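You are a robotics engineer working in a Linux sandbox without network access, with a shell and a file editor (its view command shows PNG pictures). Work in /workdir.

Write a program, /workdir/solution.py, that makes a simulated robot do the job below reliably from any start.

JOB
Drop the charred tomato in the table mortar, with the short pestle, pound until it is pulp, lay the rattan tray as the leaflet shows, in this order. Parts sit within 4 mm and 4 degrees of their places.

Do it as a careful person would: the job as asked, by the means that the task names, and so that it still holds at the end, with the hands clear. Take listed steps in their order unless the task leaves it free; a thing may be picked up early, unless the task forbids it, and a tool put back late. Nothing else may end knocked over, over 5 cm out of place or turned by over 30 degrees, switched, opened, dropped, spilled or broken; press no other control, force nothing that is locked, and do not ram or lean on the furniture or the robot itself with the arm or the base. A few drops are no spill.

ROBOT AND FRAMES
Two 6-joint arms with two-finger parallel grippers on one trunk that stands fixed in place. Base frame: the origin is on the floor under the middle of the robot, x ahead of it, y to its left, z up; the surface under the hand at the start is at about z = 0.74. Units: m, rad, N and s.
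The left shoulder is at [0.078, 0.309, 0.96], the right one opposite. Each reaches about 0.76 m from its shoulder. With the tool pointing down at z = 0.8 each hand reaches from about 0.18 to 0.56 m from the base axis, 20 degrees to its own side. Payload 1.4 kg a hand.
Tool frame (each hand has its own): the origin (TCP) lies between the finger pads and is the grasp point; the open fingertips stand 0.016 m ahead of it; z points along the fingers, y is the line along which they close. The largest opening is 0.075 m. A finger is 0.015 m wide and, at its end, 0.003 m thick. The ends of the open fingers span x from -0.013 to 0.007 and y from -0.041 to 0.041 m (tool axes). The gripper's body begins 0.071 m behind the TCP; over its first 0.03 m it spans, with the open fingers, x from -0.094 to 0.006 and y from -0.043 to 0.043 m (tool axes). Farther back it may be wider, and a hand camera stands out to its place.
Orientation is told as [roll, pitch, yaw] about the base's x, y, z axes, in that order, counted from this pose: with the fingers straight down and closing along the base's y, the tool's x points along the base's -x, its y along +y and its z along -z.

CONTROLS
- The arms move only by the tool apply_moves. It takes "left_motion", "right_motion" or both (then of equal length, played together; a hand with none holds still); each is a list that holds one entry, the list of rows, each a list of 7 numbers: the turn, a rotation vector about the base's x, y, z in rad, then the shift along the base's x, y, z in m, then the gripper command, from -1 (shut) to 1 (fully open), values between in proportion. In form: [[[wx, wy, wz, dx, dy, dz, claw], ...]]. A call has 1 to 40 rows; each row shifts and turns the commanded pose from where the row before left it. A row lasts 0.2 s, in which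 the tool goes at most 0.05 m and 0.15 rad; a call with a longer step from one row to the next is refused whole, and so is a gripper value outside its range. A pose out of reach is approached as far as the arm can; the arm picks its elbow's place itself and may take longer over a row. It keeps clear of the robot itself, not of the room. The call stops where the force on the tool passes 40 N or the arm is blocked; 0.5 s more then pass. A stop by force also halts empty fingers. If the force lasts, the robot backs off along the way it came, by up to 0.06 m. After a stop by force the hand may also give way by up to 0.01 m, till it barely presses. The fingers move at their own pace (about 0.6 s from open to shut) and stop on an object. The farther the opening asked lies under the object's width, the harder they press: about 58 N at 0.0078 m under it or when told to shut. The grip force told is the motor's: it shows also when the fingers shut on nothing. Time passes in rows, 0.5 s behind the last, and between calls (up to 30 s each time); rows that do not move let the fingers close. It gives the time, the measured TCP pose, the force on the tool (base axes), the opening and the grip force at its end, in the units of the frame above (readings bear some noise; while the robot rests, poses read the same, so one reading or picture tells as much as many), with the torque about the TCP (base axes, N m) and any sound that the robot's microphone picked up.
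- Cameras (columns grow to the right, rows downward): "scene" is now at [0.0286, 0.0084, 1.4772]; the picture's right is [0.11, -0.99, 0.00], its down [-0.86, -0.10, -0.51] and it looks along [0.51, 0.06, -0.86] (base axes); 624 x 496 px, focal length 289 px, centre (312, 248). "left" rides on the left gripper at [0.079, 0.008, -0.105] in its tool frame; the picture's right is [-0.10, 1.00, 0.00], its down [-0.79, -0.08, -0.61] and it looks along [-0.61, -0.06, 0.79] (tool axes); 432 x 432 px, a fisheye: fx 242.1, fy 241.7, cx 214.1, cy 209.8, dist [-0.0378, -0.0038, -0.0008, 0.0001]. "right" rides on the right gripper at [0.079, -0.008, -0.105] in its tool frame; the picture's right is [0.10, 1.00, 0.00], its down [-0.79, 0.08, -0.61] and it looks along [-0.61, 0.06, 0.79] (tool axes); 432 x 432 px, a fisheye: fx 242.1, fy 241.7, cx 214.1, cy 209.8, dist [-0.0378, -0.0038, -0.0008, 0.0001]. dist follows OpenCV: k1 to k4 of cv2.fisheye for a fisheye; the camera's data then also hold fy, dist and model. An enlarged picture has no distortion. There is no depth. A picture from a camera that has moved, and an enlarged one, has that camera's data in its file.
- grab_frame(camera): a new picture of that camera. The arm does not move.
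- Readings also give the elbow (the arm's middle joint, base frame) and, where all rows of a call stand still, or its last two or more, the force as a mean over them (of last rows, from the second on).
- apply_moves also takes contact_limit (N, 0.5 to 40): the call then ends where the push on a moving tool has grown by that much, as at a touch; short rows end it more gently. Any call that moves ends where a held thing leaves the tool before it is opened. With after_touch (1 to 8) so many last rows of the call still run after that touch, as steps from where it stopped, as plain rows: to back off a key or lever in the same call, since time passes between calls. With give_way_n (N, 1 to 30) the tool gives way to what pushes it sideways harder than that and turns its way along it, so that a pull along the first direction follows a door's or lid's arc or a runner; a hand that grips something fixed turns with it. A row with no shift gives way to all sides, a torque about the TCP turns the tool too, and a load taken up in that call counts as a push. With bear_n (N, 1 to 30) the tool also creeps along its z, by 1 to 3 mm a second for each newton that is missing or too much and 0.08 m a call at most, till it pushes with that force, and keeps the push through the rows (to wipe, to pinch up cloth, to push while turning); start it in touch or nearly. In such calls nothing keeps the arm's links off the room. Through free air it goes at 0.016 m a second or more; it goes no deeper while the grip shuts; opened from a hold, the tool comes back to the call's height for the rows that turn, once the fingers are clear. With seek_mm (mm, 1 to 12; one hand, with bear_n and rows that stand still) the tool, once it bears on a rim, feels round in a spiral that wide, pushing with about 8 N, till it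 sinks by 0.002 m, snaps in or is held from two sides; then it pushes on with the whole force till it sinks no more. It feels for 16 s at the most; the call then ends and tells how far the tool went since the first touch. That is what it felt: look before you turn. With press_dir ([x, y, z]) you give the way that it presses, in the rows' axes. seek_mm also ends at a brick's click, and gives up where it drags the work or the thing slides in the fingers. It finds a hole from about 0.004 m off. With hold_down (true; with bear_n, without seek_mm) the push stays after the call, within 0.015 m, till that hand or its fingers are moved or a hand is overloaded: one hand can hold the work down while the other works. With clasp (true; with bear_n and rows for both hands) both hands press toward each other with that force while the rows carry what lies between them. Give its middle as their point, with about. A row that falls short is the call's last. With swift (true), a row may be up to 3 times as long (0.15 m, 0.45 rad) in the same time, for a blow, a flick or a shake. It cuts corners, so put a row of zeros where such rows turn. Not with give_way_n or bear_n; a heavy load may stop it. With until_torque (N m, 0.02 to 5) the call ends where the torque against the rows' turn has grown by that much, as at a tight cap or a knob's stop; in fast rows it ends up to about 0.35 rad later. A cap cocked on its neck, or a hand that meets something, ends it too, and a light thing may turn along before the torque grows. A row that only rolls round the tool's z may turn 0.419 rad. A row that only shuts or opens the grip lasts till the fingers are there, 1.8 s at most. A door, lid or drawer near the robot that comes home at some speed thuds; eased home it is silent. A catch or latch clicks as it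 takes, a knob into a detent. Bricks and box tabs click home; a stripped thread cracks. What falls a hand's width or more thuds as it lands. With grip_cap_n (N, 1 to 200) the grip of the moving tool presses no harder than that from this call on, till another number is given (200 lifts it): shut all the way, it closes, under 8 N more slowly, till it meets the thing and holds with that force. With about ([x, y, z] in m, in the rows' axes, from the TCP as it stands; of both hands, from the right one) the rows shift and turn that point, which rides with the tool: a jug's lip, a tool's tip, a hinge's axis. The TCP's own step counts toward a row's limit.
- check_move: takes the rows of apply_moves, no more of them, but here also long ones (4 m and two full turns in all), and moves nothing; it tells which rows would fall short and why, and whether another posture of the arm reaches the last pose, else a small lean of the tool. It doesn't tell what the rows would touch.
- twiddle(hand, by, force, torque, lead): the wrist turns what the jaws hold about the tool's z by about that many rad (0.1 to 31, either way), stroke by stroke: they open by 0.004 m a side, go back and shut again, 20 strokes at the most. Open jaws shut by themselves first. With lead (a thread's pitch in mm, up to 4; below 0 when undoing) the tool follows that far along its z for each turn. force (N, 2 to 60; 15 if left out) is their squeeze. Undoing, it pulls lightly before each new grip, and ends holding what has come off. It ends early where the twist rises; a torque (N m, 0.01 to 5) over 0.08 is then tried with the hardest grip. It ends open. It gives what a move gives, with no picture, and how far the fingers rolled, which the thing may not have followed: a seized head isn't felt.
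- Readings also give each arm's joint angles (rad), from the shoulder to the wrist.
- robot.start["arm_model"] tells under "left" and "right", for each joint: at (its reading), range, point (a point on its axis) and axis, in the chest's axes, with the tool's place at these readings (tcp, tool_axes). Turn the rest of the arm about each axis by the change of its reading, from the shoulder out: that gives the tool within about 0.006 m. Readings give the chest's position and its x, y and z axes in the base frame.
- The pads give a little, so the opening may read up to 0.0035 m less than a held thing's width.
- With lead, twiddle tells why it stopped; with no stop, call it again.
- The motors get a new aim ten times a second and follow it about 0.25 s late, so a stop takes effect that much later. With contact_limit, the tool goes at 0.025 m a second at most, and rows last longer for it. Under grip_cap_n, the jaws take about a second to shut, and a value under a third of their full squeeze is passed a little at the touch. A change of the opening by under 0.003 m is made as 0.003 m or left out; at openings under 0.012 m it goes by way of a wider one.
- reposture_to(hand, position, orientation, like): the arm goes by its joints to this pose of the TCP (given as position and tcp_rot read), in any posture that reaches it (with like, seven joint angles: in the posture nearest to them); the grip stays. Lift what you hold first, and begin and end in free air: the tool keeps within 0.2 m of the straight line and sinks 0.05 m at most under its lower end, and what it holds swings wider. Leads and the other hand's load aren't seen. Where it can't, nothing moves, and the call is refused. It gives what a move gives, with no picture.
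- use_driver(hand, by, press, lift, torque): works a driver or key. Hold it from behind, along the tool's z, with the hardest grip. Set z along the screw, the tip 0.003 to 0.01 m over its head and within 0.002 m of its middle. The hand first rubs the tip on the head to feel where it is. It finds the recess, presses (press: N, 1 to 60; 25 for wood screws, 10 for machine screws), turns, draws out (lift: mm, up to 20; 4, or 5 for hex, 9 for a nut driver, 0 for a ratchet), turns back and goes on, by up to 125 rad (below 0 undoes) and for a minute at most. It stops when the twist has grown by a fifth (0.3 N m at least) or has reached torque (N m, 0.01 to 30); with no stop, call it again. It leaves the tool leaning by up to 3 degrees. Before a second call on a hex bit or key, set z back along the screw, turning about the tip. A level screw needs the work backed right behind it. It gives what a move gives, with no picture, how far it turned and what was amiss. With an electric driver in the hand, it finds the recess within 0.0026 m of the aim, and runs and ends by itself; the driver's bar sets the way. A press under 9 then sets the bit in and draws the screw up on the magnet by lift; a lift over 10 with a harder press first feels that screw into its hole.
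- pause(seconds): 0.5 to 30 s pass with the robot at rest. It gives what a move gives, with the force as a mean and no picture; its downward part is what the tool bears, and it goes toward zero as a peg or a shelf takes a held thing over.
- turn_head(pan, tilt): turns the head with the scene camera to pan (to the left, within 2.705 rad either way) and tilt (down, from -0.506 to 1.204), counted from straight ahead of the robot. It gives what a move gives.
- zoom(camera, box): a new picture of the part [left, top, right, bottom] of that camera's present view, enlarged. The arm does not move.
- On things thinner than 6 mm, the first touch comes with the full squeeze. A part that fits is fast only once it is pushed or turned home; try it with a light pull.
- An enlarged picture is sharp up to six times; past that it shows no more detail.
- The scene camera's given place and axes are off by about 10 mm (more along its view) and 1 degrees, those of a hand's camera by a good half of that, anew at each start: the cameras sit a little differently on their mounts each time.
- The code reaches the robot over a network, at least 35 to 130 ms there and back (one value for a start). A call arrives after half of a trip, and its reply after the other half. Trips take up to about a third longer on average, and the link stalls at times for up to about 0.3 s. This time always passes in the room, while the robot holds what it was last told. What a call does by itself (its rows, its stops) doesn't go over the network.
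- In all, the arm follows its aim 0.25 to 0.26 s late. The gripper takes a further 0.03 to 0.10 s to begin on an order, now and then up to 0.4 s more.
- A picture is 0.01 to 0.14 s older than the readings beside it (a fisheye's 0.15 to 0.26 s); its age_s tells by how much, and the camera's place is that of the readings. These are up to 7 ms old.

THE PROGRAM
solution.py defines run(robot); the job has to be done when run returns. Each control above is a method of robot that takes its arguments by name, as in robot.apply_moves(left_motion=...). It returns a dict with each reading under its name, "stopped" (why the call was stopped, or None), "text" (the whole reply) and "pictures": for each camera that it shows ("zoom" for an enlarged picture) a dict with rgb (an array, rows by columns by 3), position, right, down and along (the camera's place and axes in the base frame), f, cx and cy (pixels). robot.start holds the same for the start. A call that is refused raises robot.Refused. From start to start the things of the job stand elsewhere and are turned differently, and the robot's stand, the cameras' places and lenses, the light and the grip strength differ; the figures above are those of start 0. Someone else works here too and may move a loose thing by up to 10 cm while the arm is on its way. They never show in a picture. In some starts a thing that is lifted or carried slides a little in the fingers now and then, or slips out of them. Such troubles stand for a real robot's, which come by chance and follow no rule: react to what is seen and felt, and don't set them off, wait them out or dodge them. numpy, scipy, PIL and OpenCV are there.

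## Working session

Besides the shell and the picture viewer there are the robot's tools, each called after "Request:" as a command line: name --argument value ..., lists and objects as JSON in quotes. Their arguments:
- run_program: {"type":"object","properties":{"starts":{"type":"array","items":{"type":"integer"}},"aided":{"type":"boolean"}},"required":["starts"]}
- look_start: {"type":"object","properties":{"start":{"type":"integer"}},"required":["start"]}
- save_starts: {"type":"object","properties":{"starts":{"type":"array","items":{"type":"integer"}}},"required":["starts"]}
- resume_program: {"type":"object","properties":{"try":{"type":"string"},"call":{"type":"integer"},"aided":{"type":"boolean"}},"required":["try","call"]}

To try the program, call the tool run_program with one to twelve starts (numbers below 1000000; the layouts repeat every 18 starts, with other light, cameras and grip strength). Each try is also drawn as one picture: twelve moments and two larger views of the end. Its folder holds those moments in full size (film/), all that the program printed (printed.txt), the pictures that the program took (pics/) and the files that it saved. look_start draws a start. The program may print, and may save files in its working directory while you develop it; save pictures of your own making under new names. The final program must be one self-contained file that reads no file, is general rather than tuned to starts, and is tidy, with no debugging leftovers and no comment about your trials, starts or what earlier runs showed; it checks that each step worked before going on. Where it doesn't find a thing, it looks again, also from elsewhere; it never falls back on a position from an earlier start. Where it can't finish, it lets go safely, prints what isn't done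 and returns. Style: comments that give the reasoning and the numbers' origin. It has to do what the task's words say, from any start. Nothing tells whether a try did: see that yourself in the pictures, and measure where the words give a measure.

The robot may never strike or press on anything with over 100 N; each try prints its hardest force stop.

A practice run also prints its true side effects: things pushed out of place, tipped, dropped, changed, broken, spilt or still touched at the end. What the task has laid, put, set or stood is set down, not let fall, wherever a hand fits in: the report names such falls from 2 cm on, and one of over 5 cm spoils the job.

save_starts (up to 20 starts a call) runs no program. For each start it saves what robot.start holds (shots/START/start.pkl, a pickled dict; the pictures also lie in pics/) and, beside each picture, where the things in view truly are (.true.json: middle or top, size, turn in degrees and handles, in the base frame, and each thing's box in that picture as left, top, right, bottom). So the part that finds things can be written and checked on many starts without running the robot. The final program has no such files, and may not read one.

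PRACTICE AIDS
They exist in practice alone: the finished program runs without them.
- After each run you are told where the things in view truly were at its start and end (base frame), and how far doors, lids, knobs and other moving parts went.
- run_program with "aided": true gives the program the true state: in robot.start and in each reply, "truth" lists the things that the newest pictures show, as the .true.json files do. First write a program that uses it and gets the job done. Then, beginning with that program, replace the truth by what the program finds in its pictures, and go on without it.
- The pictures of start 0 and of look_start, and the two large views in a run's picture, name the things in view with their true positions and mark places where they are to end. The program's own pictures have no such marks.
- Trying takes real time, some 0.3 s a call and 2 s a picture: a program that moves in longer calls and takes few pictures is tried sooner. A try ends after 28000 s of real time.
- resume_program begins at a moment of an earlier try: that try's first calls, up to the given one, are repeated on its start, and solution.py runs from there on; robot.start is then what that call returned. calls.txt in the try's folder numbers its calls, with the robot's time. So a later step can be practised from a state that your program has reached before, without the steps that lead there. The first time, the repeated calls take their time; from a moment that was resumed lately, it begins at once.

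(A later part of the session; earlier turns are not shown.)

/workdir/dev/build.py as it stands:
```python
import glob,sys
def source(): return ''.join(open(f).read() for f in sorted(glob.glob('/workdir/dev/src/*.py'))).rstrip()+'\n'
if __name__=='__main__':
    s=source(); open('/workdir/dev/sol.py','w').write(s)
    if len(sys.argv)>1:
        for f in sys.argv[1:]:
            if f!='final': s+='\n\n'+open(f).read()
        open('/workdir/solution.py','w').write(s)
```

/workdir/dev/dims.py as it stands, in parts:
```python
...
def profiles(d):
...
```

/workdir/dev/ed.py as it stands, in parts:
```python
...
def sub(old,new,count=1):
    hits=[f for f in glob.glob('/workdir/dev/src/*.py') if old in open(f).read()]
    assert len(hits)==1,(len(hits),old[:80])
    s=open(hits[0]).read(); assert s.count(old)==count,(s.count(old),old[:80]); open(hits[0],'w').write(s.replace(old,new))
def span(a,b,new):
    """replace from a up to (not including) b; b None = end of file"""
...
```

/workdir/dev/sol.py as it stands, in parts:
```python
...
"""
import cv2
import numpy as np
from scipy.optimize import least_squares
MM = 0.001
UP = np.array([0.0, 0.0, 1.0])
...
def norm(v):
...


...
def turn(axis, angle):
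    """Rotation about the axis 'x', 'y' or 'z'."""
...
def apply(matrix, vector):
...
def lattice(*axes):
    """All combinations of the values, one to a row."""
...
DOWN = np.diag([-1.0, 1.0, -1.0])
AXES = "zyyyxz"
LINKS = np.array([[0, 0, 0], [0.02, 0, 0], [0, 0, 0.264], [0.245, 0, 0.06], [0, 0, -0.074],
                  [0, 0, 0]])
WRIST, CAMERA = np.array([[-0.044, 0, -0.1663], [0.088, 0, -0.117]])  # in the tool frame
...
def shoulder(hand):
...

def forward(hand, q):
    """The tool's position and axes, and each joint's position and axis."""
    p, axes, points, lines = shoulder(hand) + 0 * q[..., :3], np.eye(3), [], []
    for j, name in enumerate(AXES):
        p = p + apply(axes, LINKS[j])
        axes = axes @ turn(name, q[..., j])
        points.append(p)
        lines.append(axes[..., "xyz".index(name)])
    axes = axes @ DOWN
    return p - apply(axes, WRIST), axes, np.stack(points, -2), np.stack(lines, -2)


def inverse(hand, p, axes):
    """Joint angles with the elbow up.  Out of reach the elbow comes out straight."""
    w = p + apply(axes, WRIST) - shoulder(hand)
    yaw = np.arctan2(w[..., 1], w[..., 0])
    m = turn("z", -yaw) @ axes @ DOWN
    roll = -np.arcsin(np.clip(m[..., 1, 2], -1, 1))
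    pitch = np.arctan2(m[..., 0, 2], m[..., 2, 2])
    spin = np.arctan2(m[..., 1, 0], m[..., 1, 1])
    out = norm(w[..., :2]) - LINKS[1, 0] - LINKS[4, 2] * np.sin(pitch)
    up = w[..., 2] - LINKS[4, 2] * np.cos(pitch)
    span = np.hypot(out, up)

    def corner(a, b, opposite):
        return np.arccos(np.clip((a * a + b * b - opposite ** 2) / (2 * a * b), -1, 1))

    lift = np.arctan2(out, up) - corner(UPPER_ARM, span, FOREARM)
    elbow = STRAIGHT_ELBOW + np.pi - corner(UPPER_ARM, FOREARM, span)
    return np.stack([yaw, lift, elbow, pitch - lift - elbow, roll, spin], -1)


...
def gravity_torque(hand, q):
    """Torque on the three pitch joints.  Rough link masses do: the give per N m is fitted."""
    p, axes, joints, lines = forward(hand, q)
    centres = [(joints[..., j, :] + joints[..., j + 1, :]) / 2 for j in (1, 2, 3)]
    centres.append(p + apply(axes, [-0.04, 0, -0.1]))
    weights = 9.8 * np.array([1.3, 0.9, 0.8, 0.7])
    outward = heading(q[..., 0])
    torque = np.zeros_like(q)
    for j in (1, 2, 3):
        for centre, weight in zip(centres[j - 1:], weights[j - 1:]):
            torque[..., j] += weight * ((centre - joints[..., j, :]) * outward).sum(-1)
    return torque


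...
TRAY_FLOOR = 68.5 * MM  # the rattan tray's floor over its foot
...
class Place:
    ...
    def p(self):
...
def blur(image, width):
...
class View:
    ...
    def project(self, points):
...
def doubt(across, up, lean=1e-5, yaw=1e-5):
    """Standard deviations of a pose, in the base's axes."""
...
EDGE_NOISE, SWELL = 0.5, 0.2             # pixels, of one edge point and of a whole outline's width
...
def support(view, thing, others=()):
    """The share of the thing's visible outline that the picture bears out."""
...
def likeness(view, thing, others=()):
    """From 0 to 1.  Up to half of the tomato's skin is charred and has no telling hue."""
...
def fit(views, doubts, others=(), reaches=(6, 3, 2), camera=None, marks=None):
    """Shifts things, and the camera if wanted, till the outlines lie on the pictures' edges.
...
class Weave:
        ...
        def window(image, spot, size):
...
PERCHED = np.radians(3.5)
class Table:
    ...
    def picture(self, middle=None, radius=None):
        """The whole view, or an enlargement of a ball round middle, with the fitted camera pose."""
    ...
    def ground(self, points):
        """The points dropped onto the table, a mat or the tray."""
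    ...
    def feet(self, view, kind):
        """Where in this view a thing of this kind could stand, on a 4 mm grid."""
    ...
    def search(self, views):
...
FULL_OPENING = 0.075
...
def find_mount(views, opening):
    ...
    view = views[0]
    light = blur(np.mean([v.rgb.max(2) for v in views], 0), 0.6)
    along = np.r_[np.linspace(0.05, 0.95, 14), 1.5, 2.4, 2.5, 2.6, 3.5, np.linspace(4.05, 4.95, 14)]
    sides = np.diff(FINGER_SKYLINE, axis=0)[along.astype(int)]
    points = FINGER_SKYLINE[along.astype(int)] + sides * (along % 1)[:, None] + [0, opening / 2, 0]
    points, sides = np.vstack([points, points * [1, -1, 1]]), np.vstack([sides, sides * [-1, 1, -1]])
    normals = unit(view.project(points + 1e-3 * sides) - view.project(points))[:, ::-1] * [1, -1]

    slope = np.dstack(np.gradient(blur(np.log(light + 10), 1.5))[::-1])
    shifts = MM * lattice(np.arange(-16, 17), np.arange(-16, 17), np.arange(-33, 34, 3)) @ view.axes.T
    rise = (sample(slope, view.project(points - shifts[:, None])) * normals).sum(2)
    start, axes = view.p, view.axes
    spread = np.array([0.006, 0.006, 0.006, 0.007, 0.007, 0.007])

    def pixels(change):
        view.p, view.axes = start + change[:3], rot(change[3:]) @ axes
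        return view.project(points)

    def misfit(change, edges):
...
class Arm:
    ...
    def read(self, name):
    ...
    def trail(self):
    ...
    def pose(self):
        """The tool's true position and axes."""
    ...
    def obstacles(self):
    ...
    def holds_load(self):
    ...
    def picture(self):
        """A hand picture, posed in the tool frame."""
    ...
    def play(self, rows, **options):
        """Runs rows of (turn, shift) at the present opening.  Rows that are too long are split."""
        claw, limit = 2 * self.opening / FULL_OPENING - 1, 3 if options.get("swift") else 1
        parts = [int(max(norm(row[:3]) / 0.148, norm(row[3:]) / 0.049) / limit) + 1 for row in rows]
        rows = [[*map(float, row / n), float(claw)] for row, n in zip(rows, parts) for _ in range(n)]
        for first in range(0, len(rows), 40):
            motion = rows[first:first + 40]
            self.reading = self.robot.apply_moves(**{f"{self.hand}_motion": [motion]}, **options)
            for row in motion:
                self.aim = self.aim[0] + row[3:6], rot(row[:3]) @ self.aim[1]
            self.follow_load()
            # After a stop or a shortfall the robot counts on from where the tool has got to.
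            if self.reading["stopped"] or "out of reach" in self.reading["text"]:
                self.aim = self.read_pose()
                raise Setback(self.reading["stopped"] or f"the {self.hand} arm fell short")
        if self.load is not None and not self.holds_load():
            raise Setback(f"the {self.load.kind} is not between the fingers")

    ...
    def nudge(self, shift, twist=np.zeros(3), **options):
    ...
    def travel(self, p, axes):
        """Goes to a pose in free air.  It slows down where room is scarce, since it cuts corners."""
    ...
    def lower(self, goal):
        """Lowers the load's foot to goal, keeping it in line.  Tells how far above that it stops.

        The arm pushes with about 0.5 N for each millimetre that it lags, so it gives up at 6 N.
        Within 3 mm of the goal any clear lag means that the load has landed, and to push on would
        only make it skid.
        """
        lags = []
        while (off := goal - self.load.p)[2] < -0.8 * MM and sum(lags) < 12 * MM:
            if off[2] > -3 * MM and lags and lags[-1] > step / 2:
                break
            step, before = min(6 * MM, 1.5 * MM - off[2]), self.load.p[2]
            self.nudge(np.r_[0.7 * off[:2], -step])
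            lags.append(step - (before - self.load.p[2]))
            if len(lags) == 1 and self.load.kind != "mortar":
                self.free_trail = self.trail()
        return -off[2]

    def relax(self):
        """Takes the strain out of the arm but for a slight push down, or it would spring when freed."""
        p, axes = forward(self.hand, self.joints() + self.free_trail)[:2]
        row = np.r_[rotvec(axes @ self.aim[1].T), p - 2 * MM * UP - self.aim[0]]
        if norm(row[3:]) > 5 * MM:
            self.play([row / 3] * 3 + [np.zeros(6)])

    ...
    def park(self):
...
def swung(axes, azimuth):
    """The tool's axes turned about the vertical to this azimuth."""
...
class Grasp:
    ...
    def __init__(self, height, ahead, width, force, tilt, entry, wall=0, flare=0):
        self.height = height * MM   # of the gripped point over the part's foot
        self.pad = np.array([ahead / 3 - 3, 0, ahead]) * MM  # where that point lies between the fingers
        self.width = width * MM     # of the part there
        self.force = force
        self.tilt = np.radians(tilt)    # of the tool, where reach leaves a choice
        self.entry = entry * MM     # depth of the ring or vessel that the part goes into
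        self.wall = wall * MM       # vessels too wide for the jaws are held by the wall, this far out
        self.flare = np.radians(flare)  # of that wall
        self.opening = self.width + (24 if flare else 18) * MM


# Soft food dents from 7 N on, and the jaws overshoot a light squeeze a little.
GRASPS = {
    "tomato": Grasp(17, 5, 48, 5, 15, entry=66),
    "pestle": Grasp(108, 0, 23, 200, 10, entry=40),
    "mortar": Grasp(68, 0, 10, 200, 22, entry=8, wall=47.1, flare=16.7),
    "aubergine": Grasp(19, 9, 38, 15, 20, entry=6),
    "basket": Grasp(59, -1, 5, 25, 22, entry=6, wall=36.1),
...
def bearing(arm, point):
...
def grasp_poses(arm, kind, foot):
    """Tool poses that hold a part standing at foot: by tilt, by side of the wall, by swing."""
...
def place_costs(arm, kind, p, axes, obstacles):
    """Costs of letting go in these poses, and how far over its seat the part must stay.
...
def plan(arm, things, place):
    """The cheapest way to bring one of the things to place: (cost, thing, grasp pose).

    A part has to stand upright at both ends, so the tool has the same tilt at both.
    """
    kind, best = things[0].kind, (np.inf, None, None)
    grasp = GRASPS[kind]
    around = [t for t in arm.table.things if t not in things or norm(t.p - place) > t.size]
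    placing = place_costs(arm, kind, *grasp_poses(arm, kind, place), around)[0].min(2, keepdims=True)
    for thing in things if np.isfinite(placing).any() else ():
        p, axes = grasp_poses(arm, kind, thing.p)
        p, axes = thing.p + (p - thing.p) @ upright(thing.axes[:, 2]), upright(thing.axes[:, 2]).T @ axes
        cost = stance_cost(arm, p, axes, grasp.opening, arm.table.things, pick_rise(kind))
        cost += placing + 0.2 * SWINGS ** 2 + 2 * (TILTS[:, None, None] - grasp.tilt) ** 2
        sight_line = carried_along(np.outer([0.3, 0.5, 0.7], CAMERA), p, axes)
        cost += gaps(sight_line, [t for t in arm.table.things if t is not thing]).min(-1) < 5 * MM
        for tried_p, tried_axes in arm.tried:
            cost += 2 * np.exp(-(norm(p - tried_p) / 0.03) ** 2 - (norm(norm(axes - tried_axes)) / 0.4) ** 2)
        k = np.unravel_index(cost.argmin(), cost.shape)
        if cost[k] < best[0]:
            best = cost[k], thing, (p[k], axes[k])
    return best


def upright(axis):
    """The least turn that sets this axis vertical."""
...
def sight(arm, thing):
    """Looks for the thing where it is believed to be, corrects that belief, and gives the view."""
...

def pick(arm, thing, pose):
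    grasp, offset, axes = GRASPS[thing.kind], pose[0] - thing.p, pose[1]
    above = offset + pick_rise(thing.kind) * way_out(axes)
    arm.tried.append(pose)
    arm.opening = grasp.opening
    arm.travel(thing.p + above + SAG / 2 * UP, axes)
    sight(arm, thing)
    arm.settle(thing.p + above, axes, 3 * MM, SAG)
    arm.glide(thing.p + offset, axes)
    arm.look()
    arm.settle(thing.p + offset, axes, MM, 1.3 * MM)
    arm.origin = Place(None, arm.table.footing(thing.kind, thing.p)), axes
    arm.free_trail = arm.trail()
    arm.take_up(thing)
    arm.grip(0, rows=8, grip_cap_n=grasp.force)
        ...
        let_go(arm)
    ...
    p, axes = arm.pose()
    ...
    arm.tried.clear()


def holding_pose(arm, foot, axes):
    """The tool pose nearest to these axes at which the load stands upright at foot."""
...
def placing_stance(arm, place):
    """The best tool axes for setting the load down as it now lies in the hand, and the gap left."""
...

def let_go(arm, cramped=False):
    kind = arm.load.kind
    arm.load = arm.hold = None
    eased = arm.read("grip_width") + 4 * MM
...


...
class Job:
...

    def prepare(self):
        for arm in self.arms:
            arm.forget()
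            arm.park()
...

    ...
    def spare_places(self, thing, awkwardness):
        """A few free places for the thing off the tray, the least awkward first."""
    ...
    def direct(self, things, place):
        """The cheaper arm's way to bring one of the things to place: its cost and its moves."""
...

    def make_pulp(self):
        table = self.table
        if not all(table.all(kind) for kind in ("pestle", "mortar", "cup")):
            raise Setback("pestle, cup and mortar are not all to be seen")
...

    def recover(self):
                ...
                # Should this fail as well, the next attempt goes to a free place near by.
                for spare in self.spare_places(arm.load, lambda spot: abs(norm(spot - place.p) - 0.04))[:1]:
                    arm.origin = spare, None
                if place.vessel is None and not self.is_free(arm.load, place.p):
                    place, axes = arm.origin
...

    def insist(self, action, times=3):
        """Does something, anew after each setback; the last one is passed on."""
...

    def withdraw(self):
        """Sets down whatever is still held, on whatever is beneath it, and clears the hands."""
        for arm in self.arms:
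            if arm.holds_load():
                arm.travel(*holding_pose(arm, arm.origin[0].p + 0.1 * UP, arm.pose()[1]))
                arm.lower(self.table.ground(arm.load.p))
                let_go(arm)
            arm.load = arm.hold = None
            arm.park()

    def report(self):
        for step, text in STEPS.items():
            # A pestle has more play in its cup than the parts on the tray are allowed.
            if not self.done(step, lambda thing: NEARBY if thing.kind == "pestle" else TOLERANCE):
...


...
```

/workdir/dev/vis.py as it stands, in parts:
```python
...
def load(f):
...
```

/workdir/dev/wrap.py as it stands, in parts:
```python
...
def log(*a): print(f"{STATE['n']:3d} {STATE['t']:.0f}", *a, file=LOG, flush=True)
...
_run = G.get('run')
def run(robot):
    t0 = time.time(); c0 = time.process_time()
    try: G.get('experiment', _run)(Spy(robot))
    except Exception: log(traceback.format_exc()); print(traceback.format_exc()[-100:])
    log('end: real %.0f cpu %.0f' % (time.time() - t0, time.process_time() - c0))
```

View /tmp/a.png

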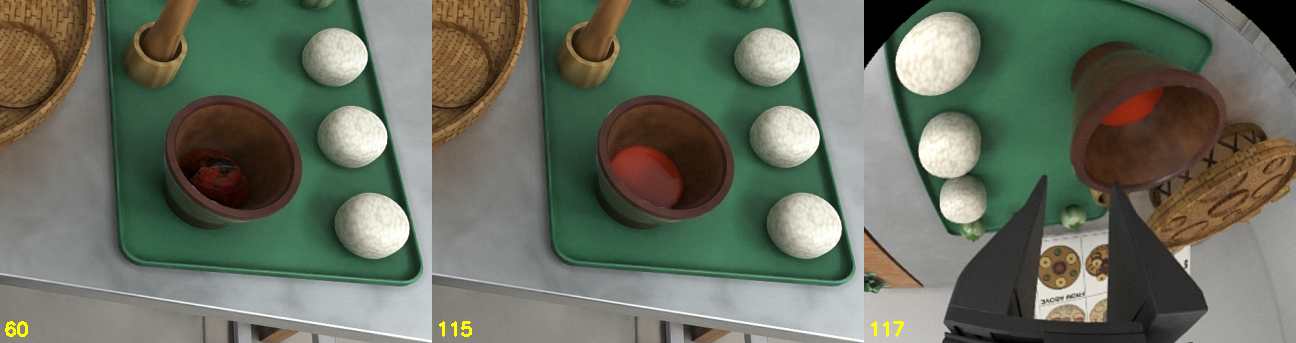

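```bash
cd /workdir/dev; cat > /tmp/e.py <<'EOF'
import sys; sys.path.insert(0,"/workdir/dev")
from ed import *
span('''    def withdraw(self):''','''    def report(self):''','''    def withdraw(self):
        """Sets down whatever is still held, if possible where it came from, and clears the hands."""
        for arm in self.arms:
            if arm.holds_load():
                above = arm.origin[0].p + 0.1 * UP
                with suppress(Setback, self.robot.Refused):
                    arm.travel(*holding_pose(arm, above, swung(arm.pose()[1], bearing(arm, above))))
                arm.lower(self.table.ground(arm.load.p))
                let_go(arm)
            arm.load = arm.hold = None
            arm.park()

''')
span('''def run(robot):''',None,'''def run(robot):
    job = Job(robot)
    # Whatever ends the work, be it a fit that breaks down, the hands still let go and withdraw.
    for stage in (job.work, lambda: job.insist(job.withdraw)):
        try:
            stage()
        except Exception as trouble:
            print(f"Giving up: {trouble}.")
    job.report()
''')
sub('''import cv2
import numpy''','''from contextlib import suppress

import cv2
import numpy''')
span('''        lags = []
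''','''    def relax(self):''','''        lags = []
        while (off := goal - self.load.p)[2] < -0.8 * MM and sum(lags) < 12 * MM:
            step, before = min(6 * MM, 1.5 * MM - off[2]), self.load.p[2]
            self.nudge(np.r_[0.7 * off[:2], -step])
            lags.append(step - (before - self.load.p[2]))
            if len(lags) == 1 and self.load.kind != "mortar":
                self.free_trail = self.trail()
            if lags[-1] > step / 2 and (self.load.p - goal)[2] < 3 * MM:
                break
        return (self.load.p - goal)[2]

''')
EOF
python /tmp/e.py && python build.py wrap.py && OMP_NUM_THREADS=1 python smoke.py 17 0.07 6 | tail -12; tail -8 /tmp/smoke/log.txt | cut -c1-200
cat > tidy.py <<'EOF'
import ast,re,build,collections
s=build.source(); t=ast.parse(s); words=collections.Counter()
for n in ast.walk(t):
    if isinstance(n,ast.Name) and isinstance(n.ctx,ast.Load): words[n.id]+=1
    if isinstance(n,ast.Attribute) and isinstance(n.ctx,ast.Load): words[n.attr]+=1
for n in ast.walk(t):
    if isinstance(n,(ast.FunctionDef,ast.ClassDef)) and not words[n.name] and n.name not in('__init__','run'): print('unused def',n.name)
    if isinstance(n,ast.Attribute) and isinstance(n.ctx,ast.Store) and not words[n.attr]: print('unused attr',n.attr)
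    if isinstance(n,ast.FunctionDef):
        st={x.id for x in ast.walk(n) if isinstance(x,ast.Name) and isinstance(x.ctx,ast.Store)}|{a.arg for a in n.args.args}; ld={x.id for x in ast.walk(n) if isinstance(x,ast.Name) and isinstance(x.ctx,ast.Load)}
        if st-ld-{'_','self'}: print('unused in',n.name,st-ld-{'_','self'})
for n in t.body:
    if isinstance(n,ast.Assign):
        for x in ast.walk(n.targets[0]):
            if isinstance(x,ast.Name) and not words[x.id]: print('unused const',x.id)
print(collections.Counter(len(l) for l in s.split('\n') if len(l)>100))
for i,l in enumerate(s.split('\n')):
    if re.search(r'\b(trial|practice|start \d|earlier run|debug|TODO|truth)',l,re.I): print(i,l)
EOF
python tidy.py
```

```text
Trying again: trouble.
Trying again: trouble.
Trying again: trouble.
Trying again: trouble.
Trying again: the basket cannot be set down as it is held.
Giving up: the basket cannot be set down as it is held.
Trying again: trouble.
Trying again: trouble.
Not done: a basket in each large ring.
Not done: a rice ball in each basket.
Not done: a lid on each basket.
smoke end 348 calls 657 s; real 74
394 606 SETBACK trouble
394 606   route room 1 at 8/23
412 626   !! trouble []
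412 626 SETBACK trouble
412 626   route room -3 at 11/28
430 647   lower 17 [-0.1  0.1 -1.5] F [0.8 0.  0.2]
430 647   release off [-117.1   96.9   -1.5] lean 0.0 F [0.8 0.  0.2]
433 657 end: real 74 cpu 61
unused in gravity_torque {'lines'}
Counter({101: 14, 104: 5, 103: 4, 102: 4, 109: 3, 105: 3, 108: 2, 106: 1})
```

```bash
cd /workdir/dev; cat > /tmp/e.py <<'EOF'
import sys; sys.path.insert(0,"/workdir/dev")
from ed import *
sub('''                for spare in self.spare_places(arm.load, lambda spot: abs(norm(spot - place.p) - 0.04))[:1]:
                    arm.origin = spare, None
''','''                for spare in self.spare_places(arm.load, lambda p: abs(norm(p - place.p) - 0.04)):
                    with suppress(Setback):
                        arm.origin = spare, placing_stance(arm, spare.p)[0]
                        break
''')
sub('''    p, axes, joints, lines = forward(hand, q)
''','''    p, axes, joints = forward(hand, q)
''')
span('''def forward(hand, q):''','''def inverse(''','''def forward(hand, q):
    """The tool's position and axes, and the joints' positions."""
    p, axes, points = shoulder(hand) + 0 * q[..., :3], np.eye(3), []
    for j, name in enumerate(AXES):
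        p = p + apply(axes, LINKS[j])
        axes = axes @ turn(name, q[..., j])
        points.append(p)
    axes = axes @ DOWN
    return p - apply(axes, WRIST), axes, np.stack(points, -2)


''')
EOF
python /tmp/e.py; grep -n "forward(" src/*; awk 'length>100 {print FILENAME":"FNR": "$0}' src/*.py
```

```text
src/10_kin.py:71:def forward(hand, q):
src/10_kin.py:108:    p, axes = forward("left", q)[:2]
src/10_kin.py:117:    p, axes, joints = forward(hand, q)
src/70_arm.py:53:        p, axes = forward(self.hand, q + zeros + give * gravity_torque(self.hand, q))[:2]
src/70_arm.py:215:        for next_p, next_axes in zip(*forward(self.hand, path)[:2]):
src/70_arm.py:313:        p, axes = forward(self.hand, self.joints() + self.free_trail)[:2]
src/70_arm.py:357:    rows = np.max([norm(np.diff(forward(hand, path)[0], axis=0)) / pace, steps.max(1) / 0.12,
src/20_shapes.py:200:         return self.offset if self.vessel is None else self.vessel.p + self.vessel.axes @ self.offset
src/40_fit.py:129:             weighted = rows.T * (weights / EDGE_NOISE ** 2 / (1 + ((gaps - rows @ step) / scale) ** 2))
src/40_fit.py:164:         pixels, normals = view.project(feet[group, None] + points[::every] - thing.p), normals[::every]
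src/40_fit.py:188:         self.tray, self.grid = tray, lattice(across, across, [TRAY_FLOOR]).reshape(len(across), -1, 3)
src/40_fit.py:219:                 cv2.matchTemplate(window(a, spot, half + reach), window(b, spot, half), cv2.TM_CCORR)
src/50_table.py:28:             half = radius * self.camera.focal[0] / ((middle - self.camera.p) @ self.camera.axes[:, 2])
src/50_table.py:38:         """Where things of this kind belong, the farthest first, so that none is in another's way."""
src/50_table.py:91:         """The points dropped to where a thing of this kind would stand, in its vessel if need be."""
src/50_table.py:152:         """Follows the tray by its weave, or finds it anew if it has gone far.  Gives its picture."""
src/50_table.py:187:             if leaning.lean > PERCHED and support(view, leaning, others) > support(view, seen, others) + 0.1:
src/60_gripper.py:76:     points, sides = np.vstack([points, points * [1, -1, 1]]), np.vstack([sides, sides * [-1, 1, -1]])
src/60_gripper.py:80:     shifts = MM * lattice(np.arange(-16, 17), np.arange(-16, 17), np.arange(-33, 34, 3)) @ view.axes.T
src/70_arm.py:79:         return self.load is not None and self.read("grip_width") > 0.3 * GRASPS[self.load.kind].width
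src/70_arm.py:107:             fit([view], {}, reaches=(20, 6, 3), camera=(p, doubt(0.05, 0.05, 0.25, 0.25)), marks=marks)
src/70_arm.py:162:             guesses += [(0, tip * axis, near, (10, 6, 3, 2)) for axis in axes.T[:2] for tip in (lean, -lean)]
src/70_arm.py:176:         """Looks at the weave from several sides, high enough for the readings' errors not to matter."""
src/70_arm.py:179:         for back, swing, tilt in ((0.05, 0, 0.25), (0.09, 0.9, 0.3), (0.12, 0, 0.55), (0.09, -0.7, 0.3)):
src/70_arm.py:198:         rows = [[*map(float, row / n), float(claw)] for row, n in zip(rows, parts) for _ in range(n)]
src/70_arm.py:258:             cost += (np.maximum(0, 1 - room[1:] / wanted) ** 2 * norm(np.diff(p, axis=0))).sum() / 0.005
src/70_arm.py:267:         """Goes to a pose in free air.  It slows down where room is scarce, since it cuts corners."""
src/70_arm.py:312:         """Takes the strain out of the arm but for a slight push down, or it would spring when freed."""
src/70_arm.py:319:         """Beside the shoulder, out of the scene camera's view of the table; a load stays upright."""
src/70_arm.py:345:     shares = np.linspace(0, 1, 2 + int(max(norm(shift) / 0.012, np.hypot(swing, norm(rest)) / 0.06)))
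src/80_handling.py:10:         self.pad = np.array([ahead / 3 - 3, 0, ahead]) * MM  # where that point lies between the fingers
src/80_handling.py:15:         self.wall = wall * MM       # vessels too wide for the jaws are held by the wall, this far out
src/80_handling.py:51:         cost[usable] = np.where(tightest.min(0) > 0.3, (np.maximum(0, 2 - tightest) ** 2).sum(0), np.inf)
src/80_handling.py:77:     return GRASPS[kind].opening - (15 if kind == "rice ball" else 12 if kind == "tomato" else 6) * MM
src/80_handling.py:109:     placing = place_costs(arm, kind, *grasp_poses(arm, kind, place), around)[0].min(2, keepdims=True)
src/80_handling.py:112:         p, axes = thing.p + (p - thing.p) @ upright(thing.axes[:, 2]), upright(thing.axes[:, 2]).T @ axes
src/80_handling.py:118:             cost += 2 * np.exp(-(norm(p - tried_p) / 0.03) ** 2 - (norm(norm(axes - tried_axes)) / 0.4) ** 2)
src/80_handling.py:144:         scores = [likeness(view, t, others) - 0.3 * (norm(t.middle - thing.middle) > 4 * MM) for t in found]
src/80_handling.py:195:     cost, gap = place_costs(arm, arm.load.kind, place - apply(axes, arm.hold.p), axes, arm.obstacles())
src/90_job.py:142:         options, fair = [self.direct(things, place)], 3 + 11 * (things[0].kind in ("tomato", "rice ball"))
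src/90_job.py:185:         arm, (_, _, pose) = min(((arm, plan(arm, [pestle], mortar.p + 0.05 * UP)) for arm in self.arms),
src/90_job.py:249:         """Sets down whatever is still held, if possible where it came from, and clears the hands."""
```

```bash
cd /workdir/dev; cat > /tmp/e.py <<'EOF'
import sys; sys.path.insert(0,"/workdir/dev")
from ed import *
sub('''        return self.offset if self.vessel is None else self.vessel.p + self.vessel.axes @ self.offset
''','''        if self.vessel is None:
            return self.offset
        return self.vessel.p + self.vessel.axes @ self.offset
''')
sub('''            weighted = rows.T * (weights / EDGE_NOISE ** 2 / (1 + ((gaps - rows @ step) / scale) ** 2))
''','''            trust = 1 / (1 + ((gaps - rows @ step) / scale) ** 2)
            weighted = rows.T * (weights * trust / EDGE_NOISE ** 2)
''')
sub('''        pixels, normals = view.project(feet[group, None] + points[::every] - thing.p), normals[::every]
''','''        points, normals = points[::every], normals[::every]
        pixels = view.project(feet[group, None] + points - thing.p)
''')
sub('''        self.tray, self.grid = tray, lattice(across, across, [TRAY_FLOOR]).reshape(len(across), -1, 3)
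''','''        self.tray = tray
        self.grid = lattice(across, across, [TRAY_FLOOR]).reshape(len(across), -1, 3)
''')
sub('''                cv2.matchTemplate(window(a, spot, half + reach), window(b, spot, half), cv2.TM_CCORR)
                for a, b in sums)
''','''                cv2.matchTemplate(window(a, spot, half + reach), window(b, spot, half),
                                  cv2.TM_CCORR) for a, b in sums)
''')
sub('''            half = radius * self.camera.focal[0] / ((middle - self.camera.p) @ self.camera.axes[:, 2])
''','''            depth = (middle - self.camera.p) @ self.camera.axes[:, 2]
            half = radius * self.camera.focal[0] / depth
''')
sub("Where things of this kind belong, the farthest first, so that none is in another's way.","Where things of this kind belong: the farthest first, lest one be in another's way.")
sub("The points dropped to where a thing of this kind would stand, in its vessel if need be.","The points dropped to where such a thing would stand, in its vessel if need be.")
sub("Follows the tray by its weave, or finds it anew if it has gone far.  Gives its picture.","Follows the tray by its weave, or else finds it anew, and gives its picture.")
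sub('''            if leaning.lean > PERCHED and support(view, leaning, others) > support(view, seen, others) + 0.1:
''','''            if (leaning.lean > PERCHED
                    and support(view, leaning, others) > support(view, seen, others) + 0.1):
''')
sub('''    points, sides = np.vstack([points, points * [1, -1, 1]]), np.vstack([sides, sides * [-1, 1, -1]])
''','''    points = np.vstack([points, points * [1, -1, 1]])
    sides = np.vstack([sides, sides * [-1, 1, -1]])
''')
sub('''    slope = np.dstack(np.gradient(blur(np.log(light + 10), 1.5))[::-1])
    shifts = MM * lattice(np.arange(-16, 17), np.arange(-16, 17), np.arange(-33, 34, 3)) @ view.axes.T
''','''    # First a search over three times the mount's stated error, then a fit to the edges found.
    slope = np.dstack(np.gradient(blur(np.log(light + 10), 1.5))[::-1])
    shifts = MM * lattice(*[np.arange(-16, 17)] * 2, np.arange(-33, 34, 3)) @ view.axes.T
''')
sub('''        return self.load is not None and self.read("grip_width") > 0.3 * GRASPS[self.load.kind].width
''','''        return (self.load is not None
                and self.read("grip_width") > 0.3 * GRASPS[self.load.kind].width)
''')
sub('''            fit([view], {}, reaches=(20, 6, 3), camera=(p, doubt(0.05, 0.05, 0.25, 0.25)), marks=marks)
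''','''            fit([view], {}, (), (20, 6, 3), (p, doubt(0.05, 0.05, 0.25, 0.25)), marks)
''')
sub('''            guesses += [(0, tip * axis, near, (10, 6, 3, 2)) for axis in axes.T[:2] for tip in (lean, -lean)]
''','''            guesses += [(0, tip * axis, near, (10, 6, 3, 2))
                        for axis in axes.T[:2] for tip in (lean, -lean)]
''')
sub("Looks at the weave from several sides, high enough for the readings' errors not to matter.","Looks at the weave from four sides, so high that the readings' errors do no harm.")
sub('''        for back, swing, tilt in ((0.05, 0, 0.25), (0.09, 0.9, 0.3), (0.12, 0, 0.55), (0.09, -0.7, 0.3)):
''','''        stances = (0.05, 0, 0.25), (0.09, 0.9, 0.3), (0.12, 0, 0.55), (0.09, -0.7, 0.3)
        for back, swing, tilt in stances:
''')
sub('''        claw, limit = 2 * self.opening / FULL_OPENING - 1, 3 if options.get("swift") else 1
''','''        claw, limit = float(2 * self.opening / FULL_OPENING - 1), 3 if options.get("swift") else 1
''')
sub('''row / n), float(claw)]''','''row / n), claw]''')
sub('''            cost += (np.maximum(0, 1 - room[1:] / wanted) ** 2 * norm(np.diff(p, axis=0))).sum() / 0.005
''','''            cost += np.maximum(0, 1 - room[1:] / wanted) ** 2 @ norm(np.diff(p, axis=0)) / 0.005
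''')
sub("Goes to a pose in free air.  It slows down where room is scarce, since it cuts corners.","Goes to a pose in free air; slowly where room is scarce, since it cuts corners.")
sub("Takes the strain out of the arm but for a slight push down, or it would spring when freed.","Eases the arm's strain to a slight push down, or it would spring when it lets go.")
sub("Beside the shoulder, out of the scene camera's view of the table; a load stays upright.","Beside the shoulder, where it hides nothing of the table; a load stays upright.")
sub('''    shares = np.linspace(0, 1, 2 + int(max(norm(shift) / 0.012, np.hypot(swing, norm(rest)) / 0.06)))
''','''    count = 2 + int(max(norm(shift) / 0.012, np.hypot(swing, norm(rest)) / 0.06))
    shares = np.linspace(0, 1, count)
''')
span('''        self.height = height * MM   # of the gripped''','''

# Soft food dents''','''        self.height = height * MM       # of the gripped point over the part's foot
        self.pad = np.array([ahead / 3 - 3, 0, ahead]) * MM     # that point in the tool frame
        self.width = width * MM         # of the part there
        self.force = force
        self.tilt = np.radians(tilt)    # of the tool, where reach leaves a choice
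        self.entry = entry * MM         # depth of the ring or vessel that the part goes into
        self.wall = wall * MM           # radius of the wall by which a wide vessel is held
        self.flare = np.radians(flare)  # of that wall
        self.opening = self.width + (24 if flare else 18) * MM
''')
sub('''# Soft food dents from 7 N on, and the jaws overshoot a light squeeze a little.
''','''# Sizes follow from the profiles.  Soft food dents from 7 N on, and the jaws overshoot a light
# squeeze a little.  Round parts are held by the very fingertips, which reach deepest in a vessel.
''')
sub('''        cost[usable] = np.where(tightest.min(0) > 0.3, (np.maximum(0, 2 - tightest) ** 2).sum(0), np.inf)
''','''        cramp = (np.maximum(0, 2 - tightest) ** 2).sum(0)
        cost[usable] = np.where(tightest.min(0) > 0.3, cramp, np.inf)
''')
sub('''    return GRASPS[kind].opening - (15 if kind == "rice ball" else 12 if kind == "tomato" else 6) * MM
''','''    return GRASPS[kind].opening - {"rice ball": 15, "tomato": 12}.get(kind, 6) * MM
''')
sub('''    placing = place_costs(arm, kind, *grasp_poses(arm, kind, place), around)[0].min(2, keepdims=True)
''','''    placing = place_costs(arm, kind, *grasp_poses(arm, kind, place), around)[0].min(2)[..., None]
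''')
sub('''        p, axes = thing.p + (p - thing.p) @ upright(thing.axes[:, 2]), upright(thing.axes[:, 2]).T @ axes
''','''        lean = upright(thing.axes[:, 2]).T
        p, axes = thing.p + apply(lean, p - thing.p), lean @ axes
''')
sub('''        for tried_p, tried_axes in arm.tried:
            cost += 2 * np.exp(-(norm(p - tried_p) / 0.03) ** 2 - (norm(norm(axes - tried_axes)) / 0.4) ** 2)
''','''        for tried_p, tried_axes in arm.tried:
            novelty = np.hypot(norm(p - tried_p) / 0.03, norm(norm(axes - tried_axes)) / 0.4)
            cost += 2 * np.exp(-novelty ** 2)
''')
sub('''        scores = [likeness(view, t, others) - 0.3 * (norm(t.middle - thing.middle) > 4 * MM) for t in found]
''','''        scores = [likeness(view, t, others) - 0.3 * (norm(t.middle - thing.middle) > 4 * MM)
                  for t in found]
''')
sub('''    cost, gap = place_costs(arm, arm.load.kind, place - apply(axes, arm.hold.p), axes, arm.obstacles())
''','''    p = place - apply(axes, arm.hold.p)
    cost, gap = place_costs(arm, arm.load.kind, p, axes, arm.obstacles())
''')
sub('''        options, fair = [self.direct(things, place)], 3 + 11 * (things[0].kind in ("tomato", "rice ball"))
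        if options[0][0] > fair:
''','''        options = [self.direct(things, place)]
        if options[0][0] > 3 + 11 * (things[0].kind in ("tomato", "rice ball")):
''')
sub('''        arm, (_, _, pose) = min(((arm, plan(arm, [pestle], mortar.p + 0.05 * UP)) for arm in self.arms),
                                key=lambda option: option[1][0])
''','''        plans = [(*plan(arm, [pestle], mortar.p + 0.05 * UP), arm) for arm in self.arms]
        _, _, pose, arm = min(plans, key=lambda option: option[0])
''')
sub("Sets down whatever is still held, if possible where it came from, and clears the hands.","Sets down what is still held, if it can where that came from, and clears the hands.")
sub('''def pick(arm, thing, pose):
''','''def pick(arm, thing, pose):
    """Takes the thing in this pose of the tool, and checks the grip by its width and by sight."""
''')
sub('''def let_go(arm, cramped=False):
''','''def let_go(arm, cramped=False):
    """Opens the fingers and draws them up and clear of the part."""
''')
sub('''    def prepare(self):
''','''    def prepare(self):
        """Finds the parts and calibrates both arms."""
''')
sub('''    def make_pulp(self):
''','''    def make_pulp(self):
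        """Pounds the tomato, puts the pestle back, and judges the result by touch and by colour."""
''')
EOF
python /tmp/e.py && python tidy.py && python build.py wrap.py && (OMP_NUM_THREADS=1 python smoke.py 2; OMP_NUM_THREADS=1 python smoke.py 17 0.07 6 | tail -8); grep -n "forward(.*\[3\]\|, lines" *.py | grep -v sol.py | head
```

```text
Counter()
smoke end 254 calls 509 s; real 49
Trying again: a rice ball is not to be seen.
Trying again: a rice ball is not to be seen.
Trying again: trouble.
Trying again: trouble.
Giving up: trouble.
Not done: a rice ball in each basket.
Not done: a lid on each basket.
smoke end 578 calls 1250 s; real 98
```

```bash
cd /workdir/dev; python build.py final; cp -r src src_v6; cp ../solution.py final_v6.py; tail -15 ../solution.py
```

```text
        for step, text in STEPS.items():
            # A pestle has more play in its cup than the parts on the tray are allowed.
            if not self.done(step, lambda thing: NEARBY if thing.kind == "pestle" else TOLERANCE):
                print(f"Not done: {text}.")


def run(robot):
    job = Job(robot)
    # Whatever ends the work, be it a fit that breaks down, the hands still let go and withdraw.
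    for stage in (job.work, lambda: job.insist(job.withdraw)):
        try:
            stage()
        except Exception as trouble:
            print(f"Giving up: {trouble}.")
    job.report()
```

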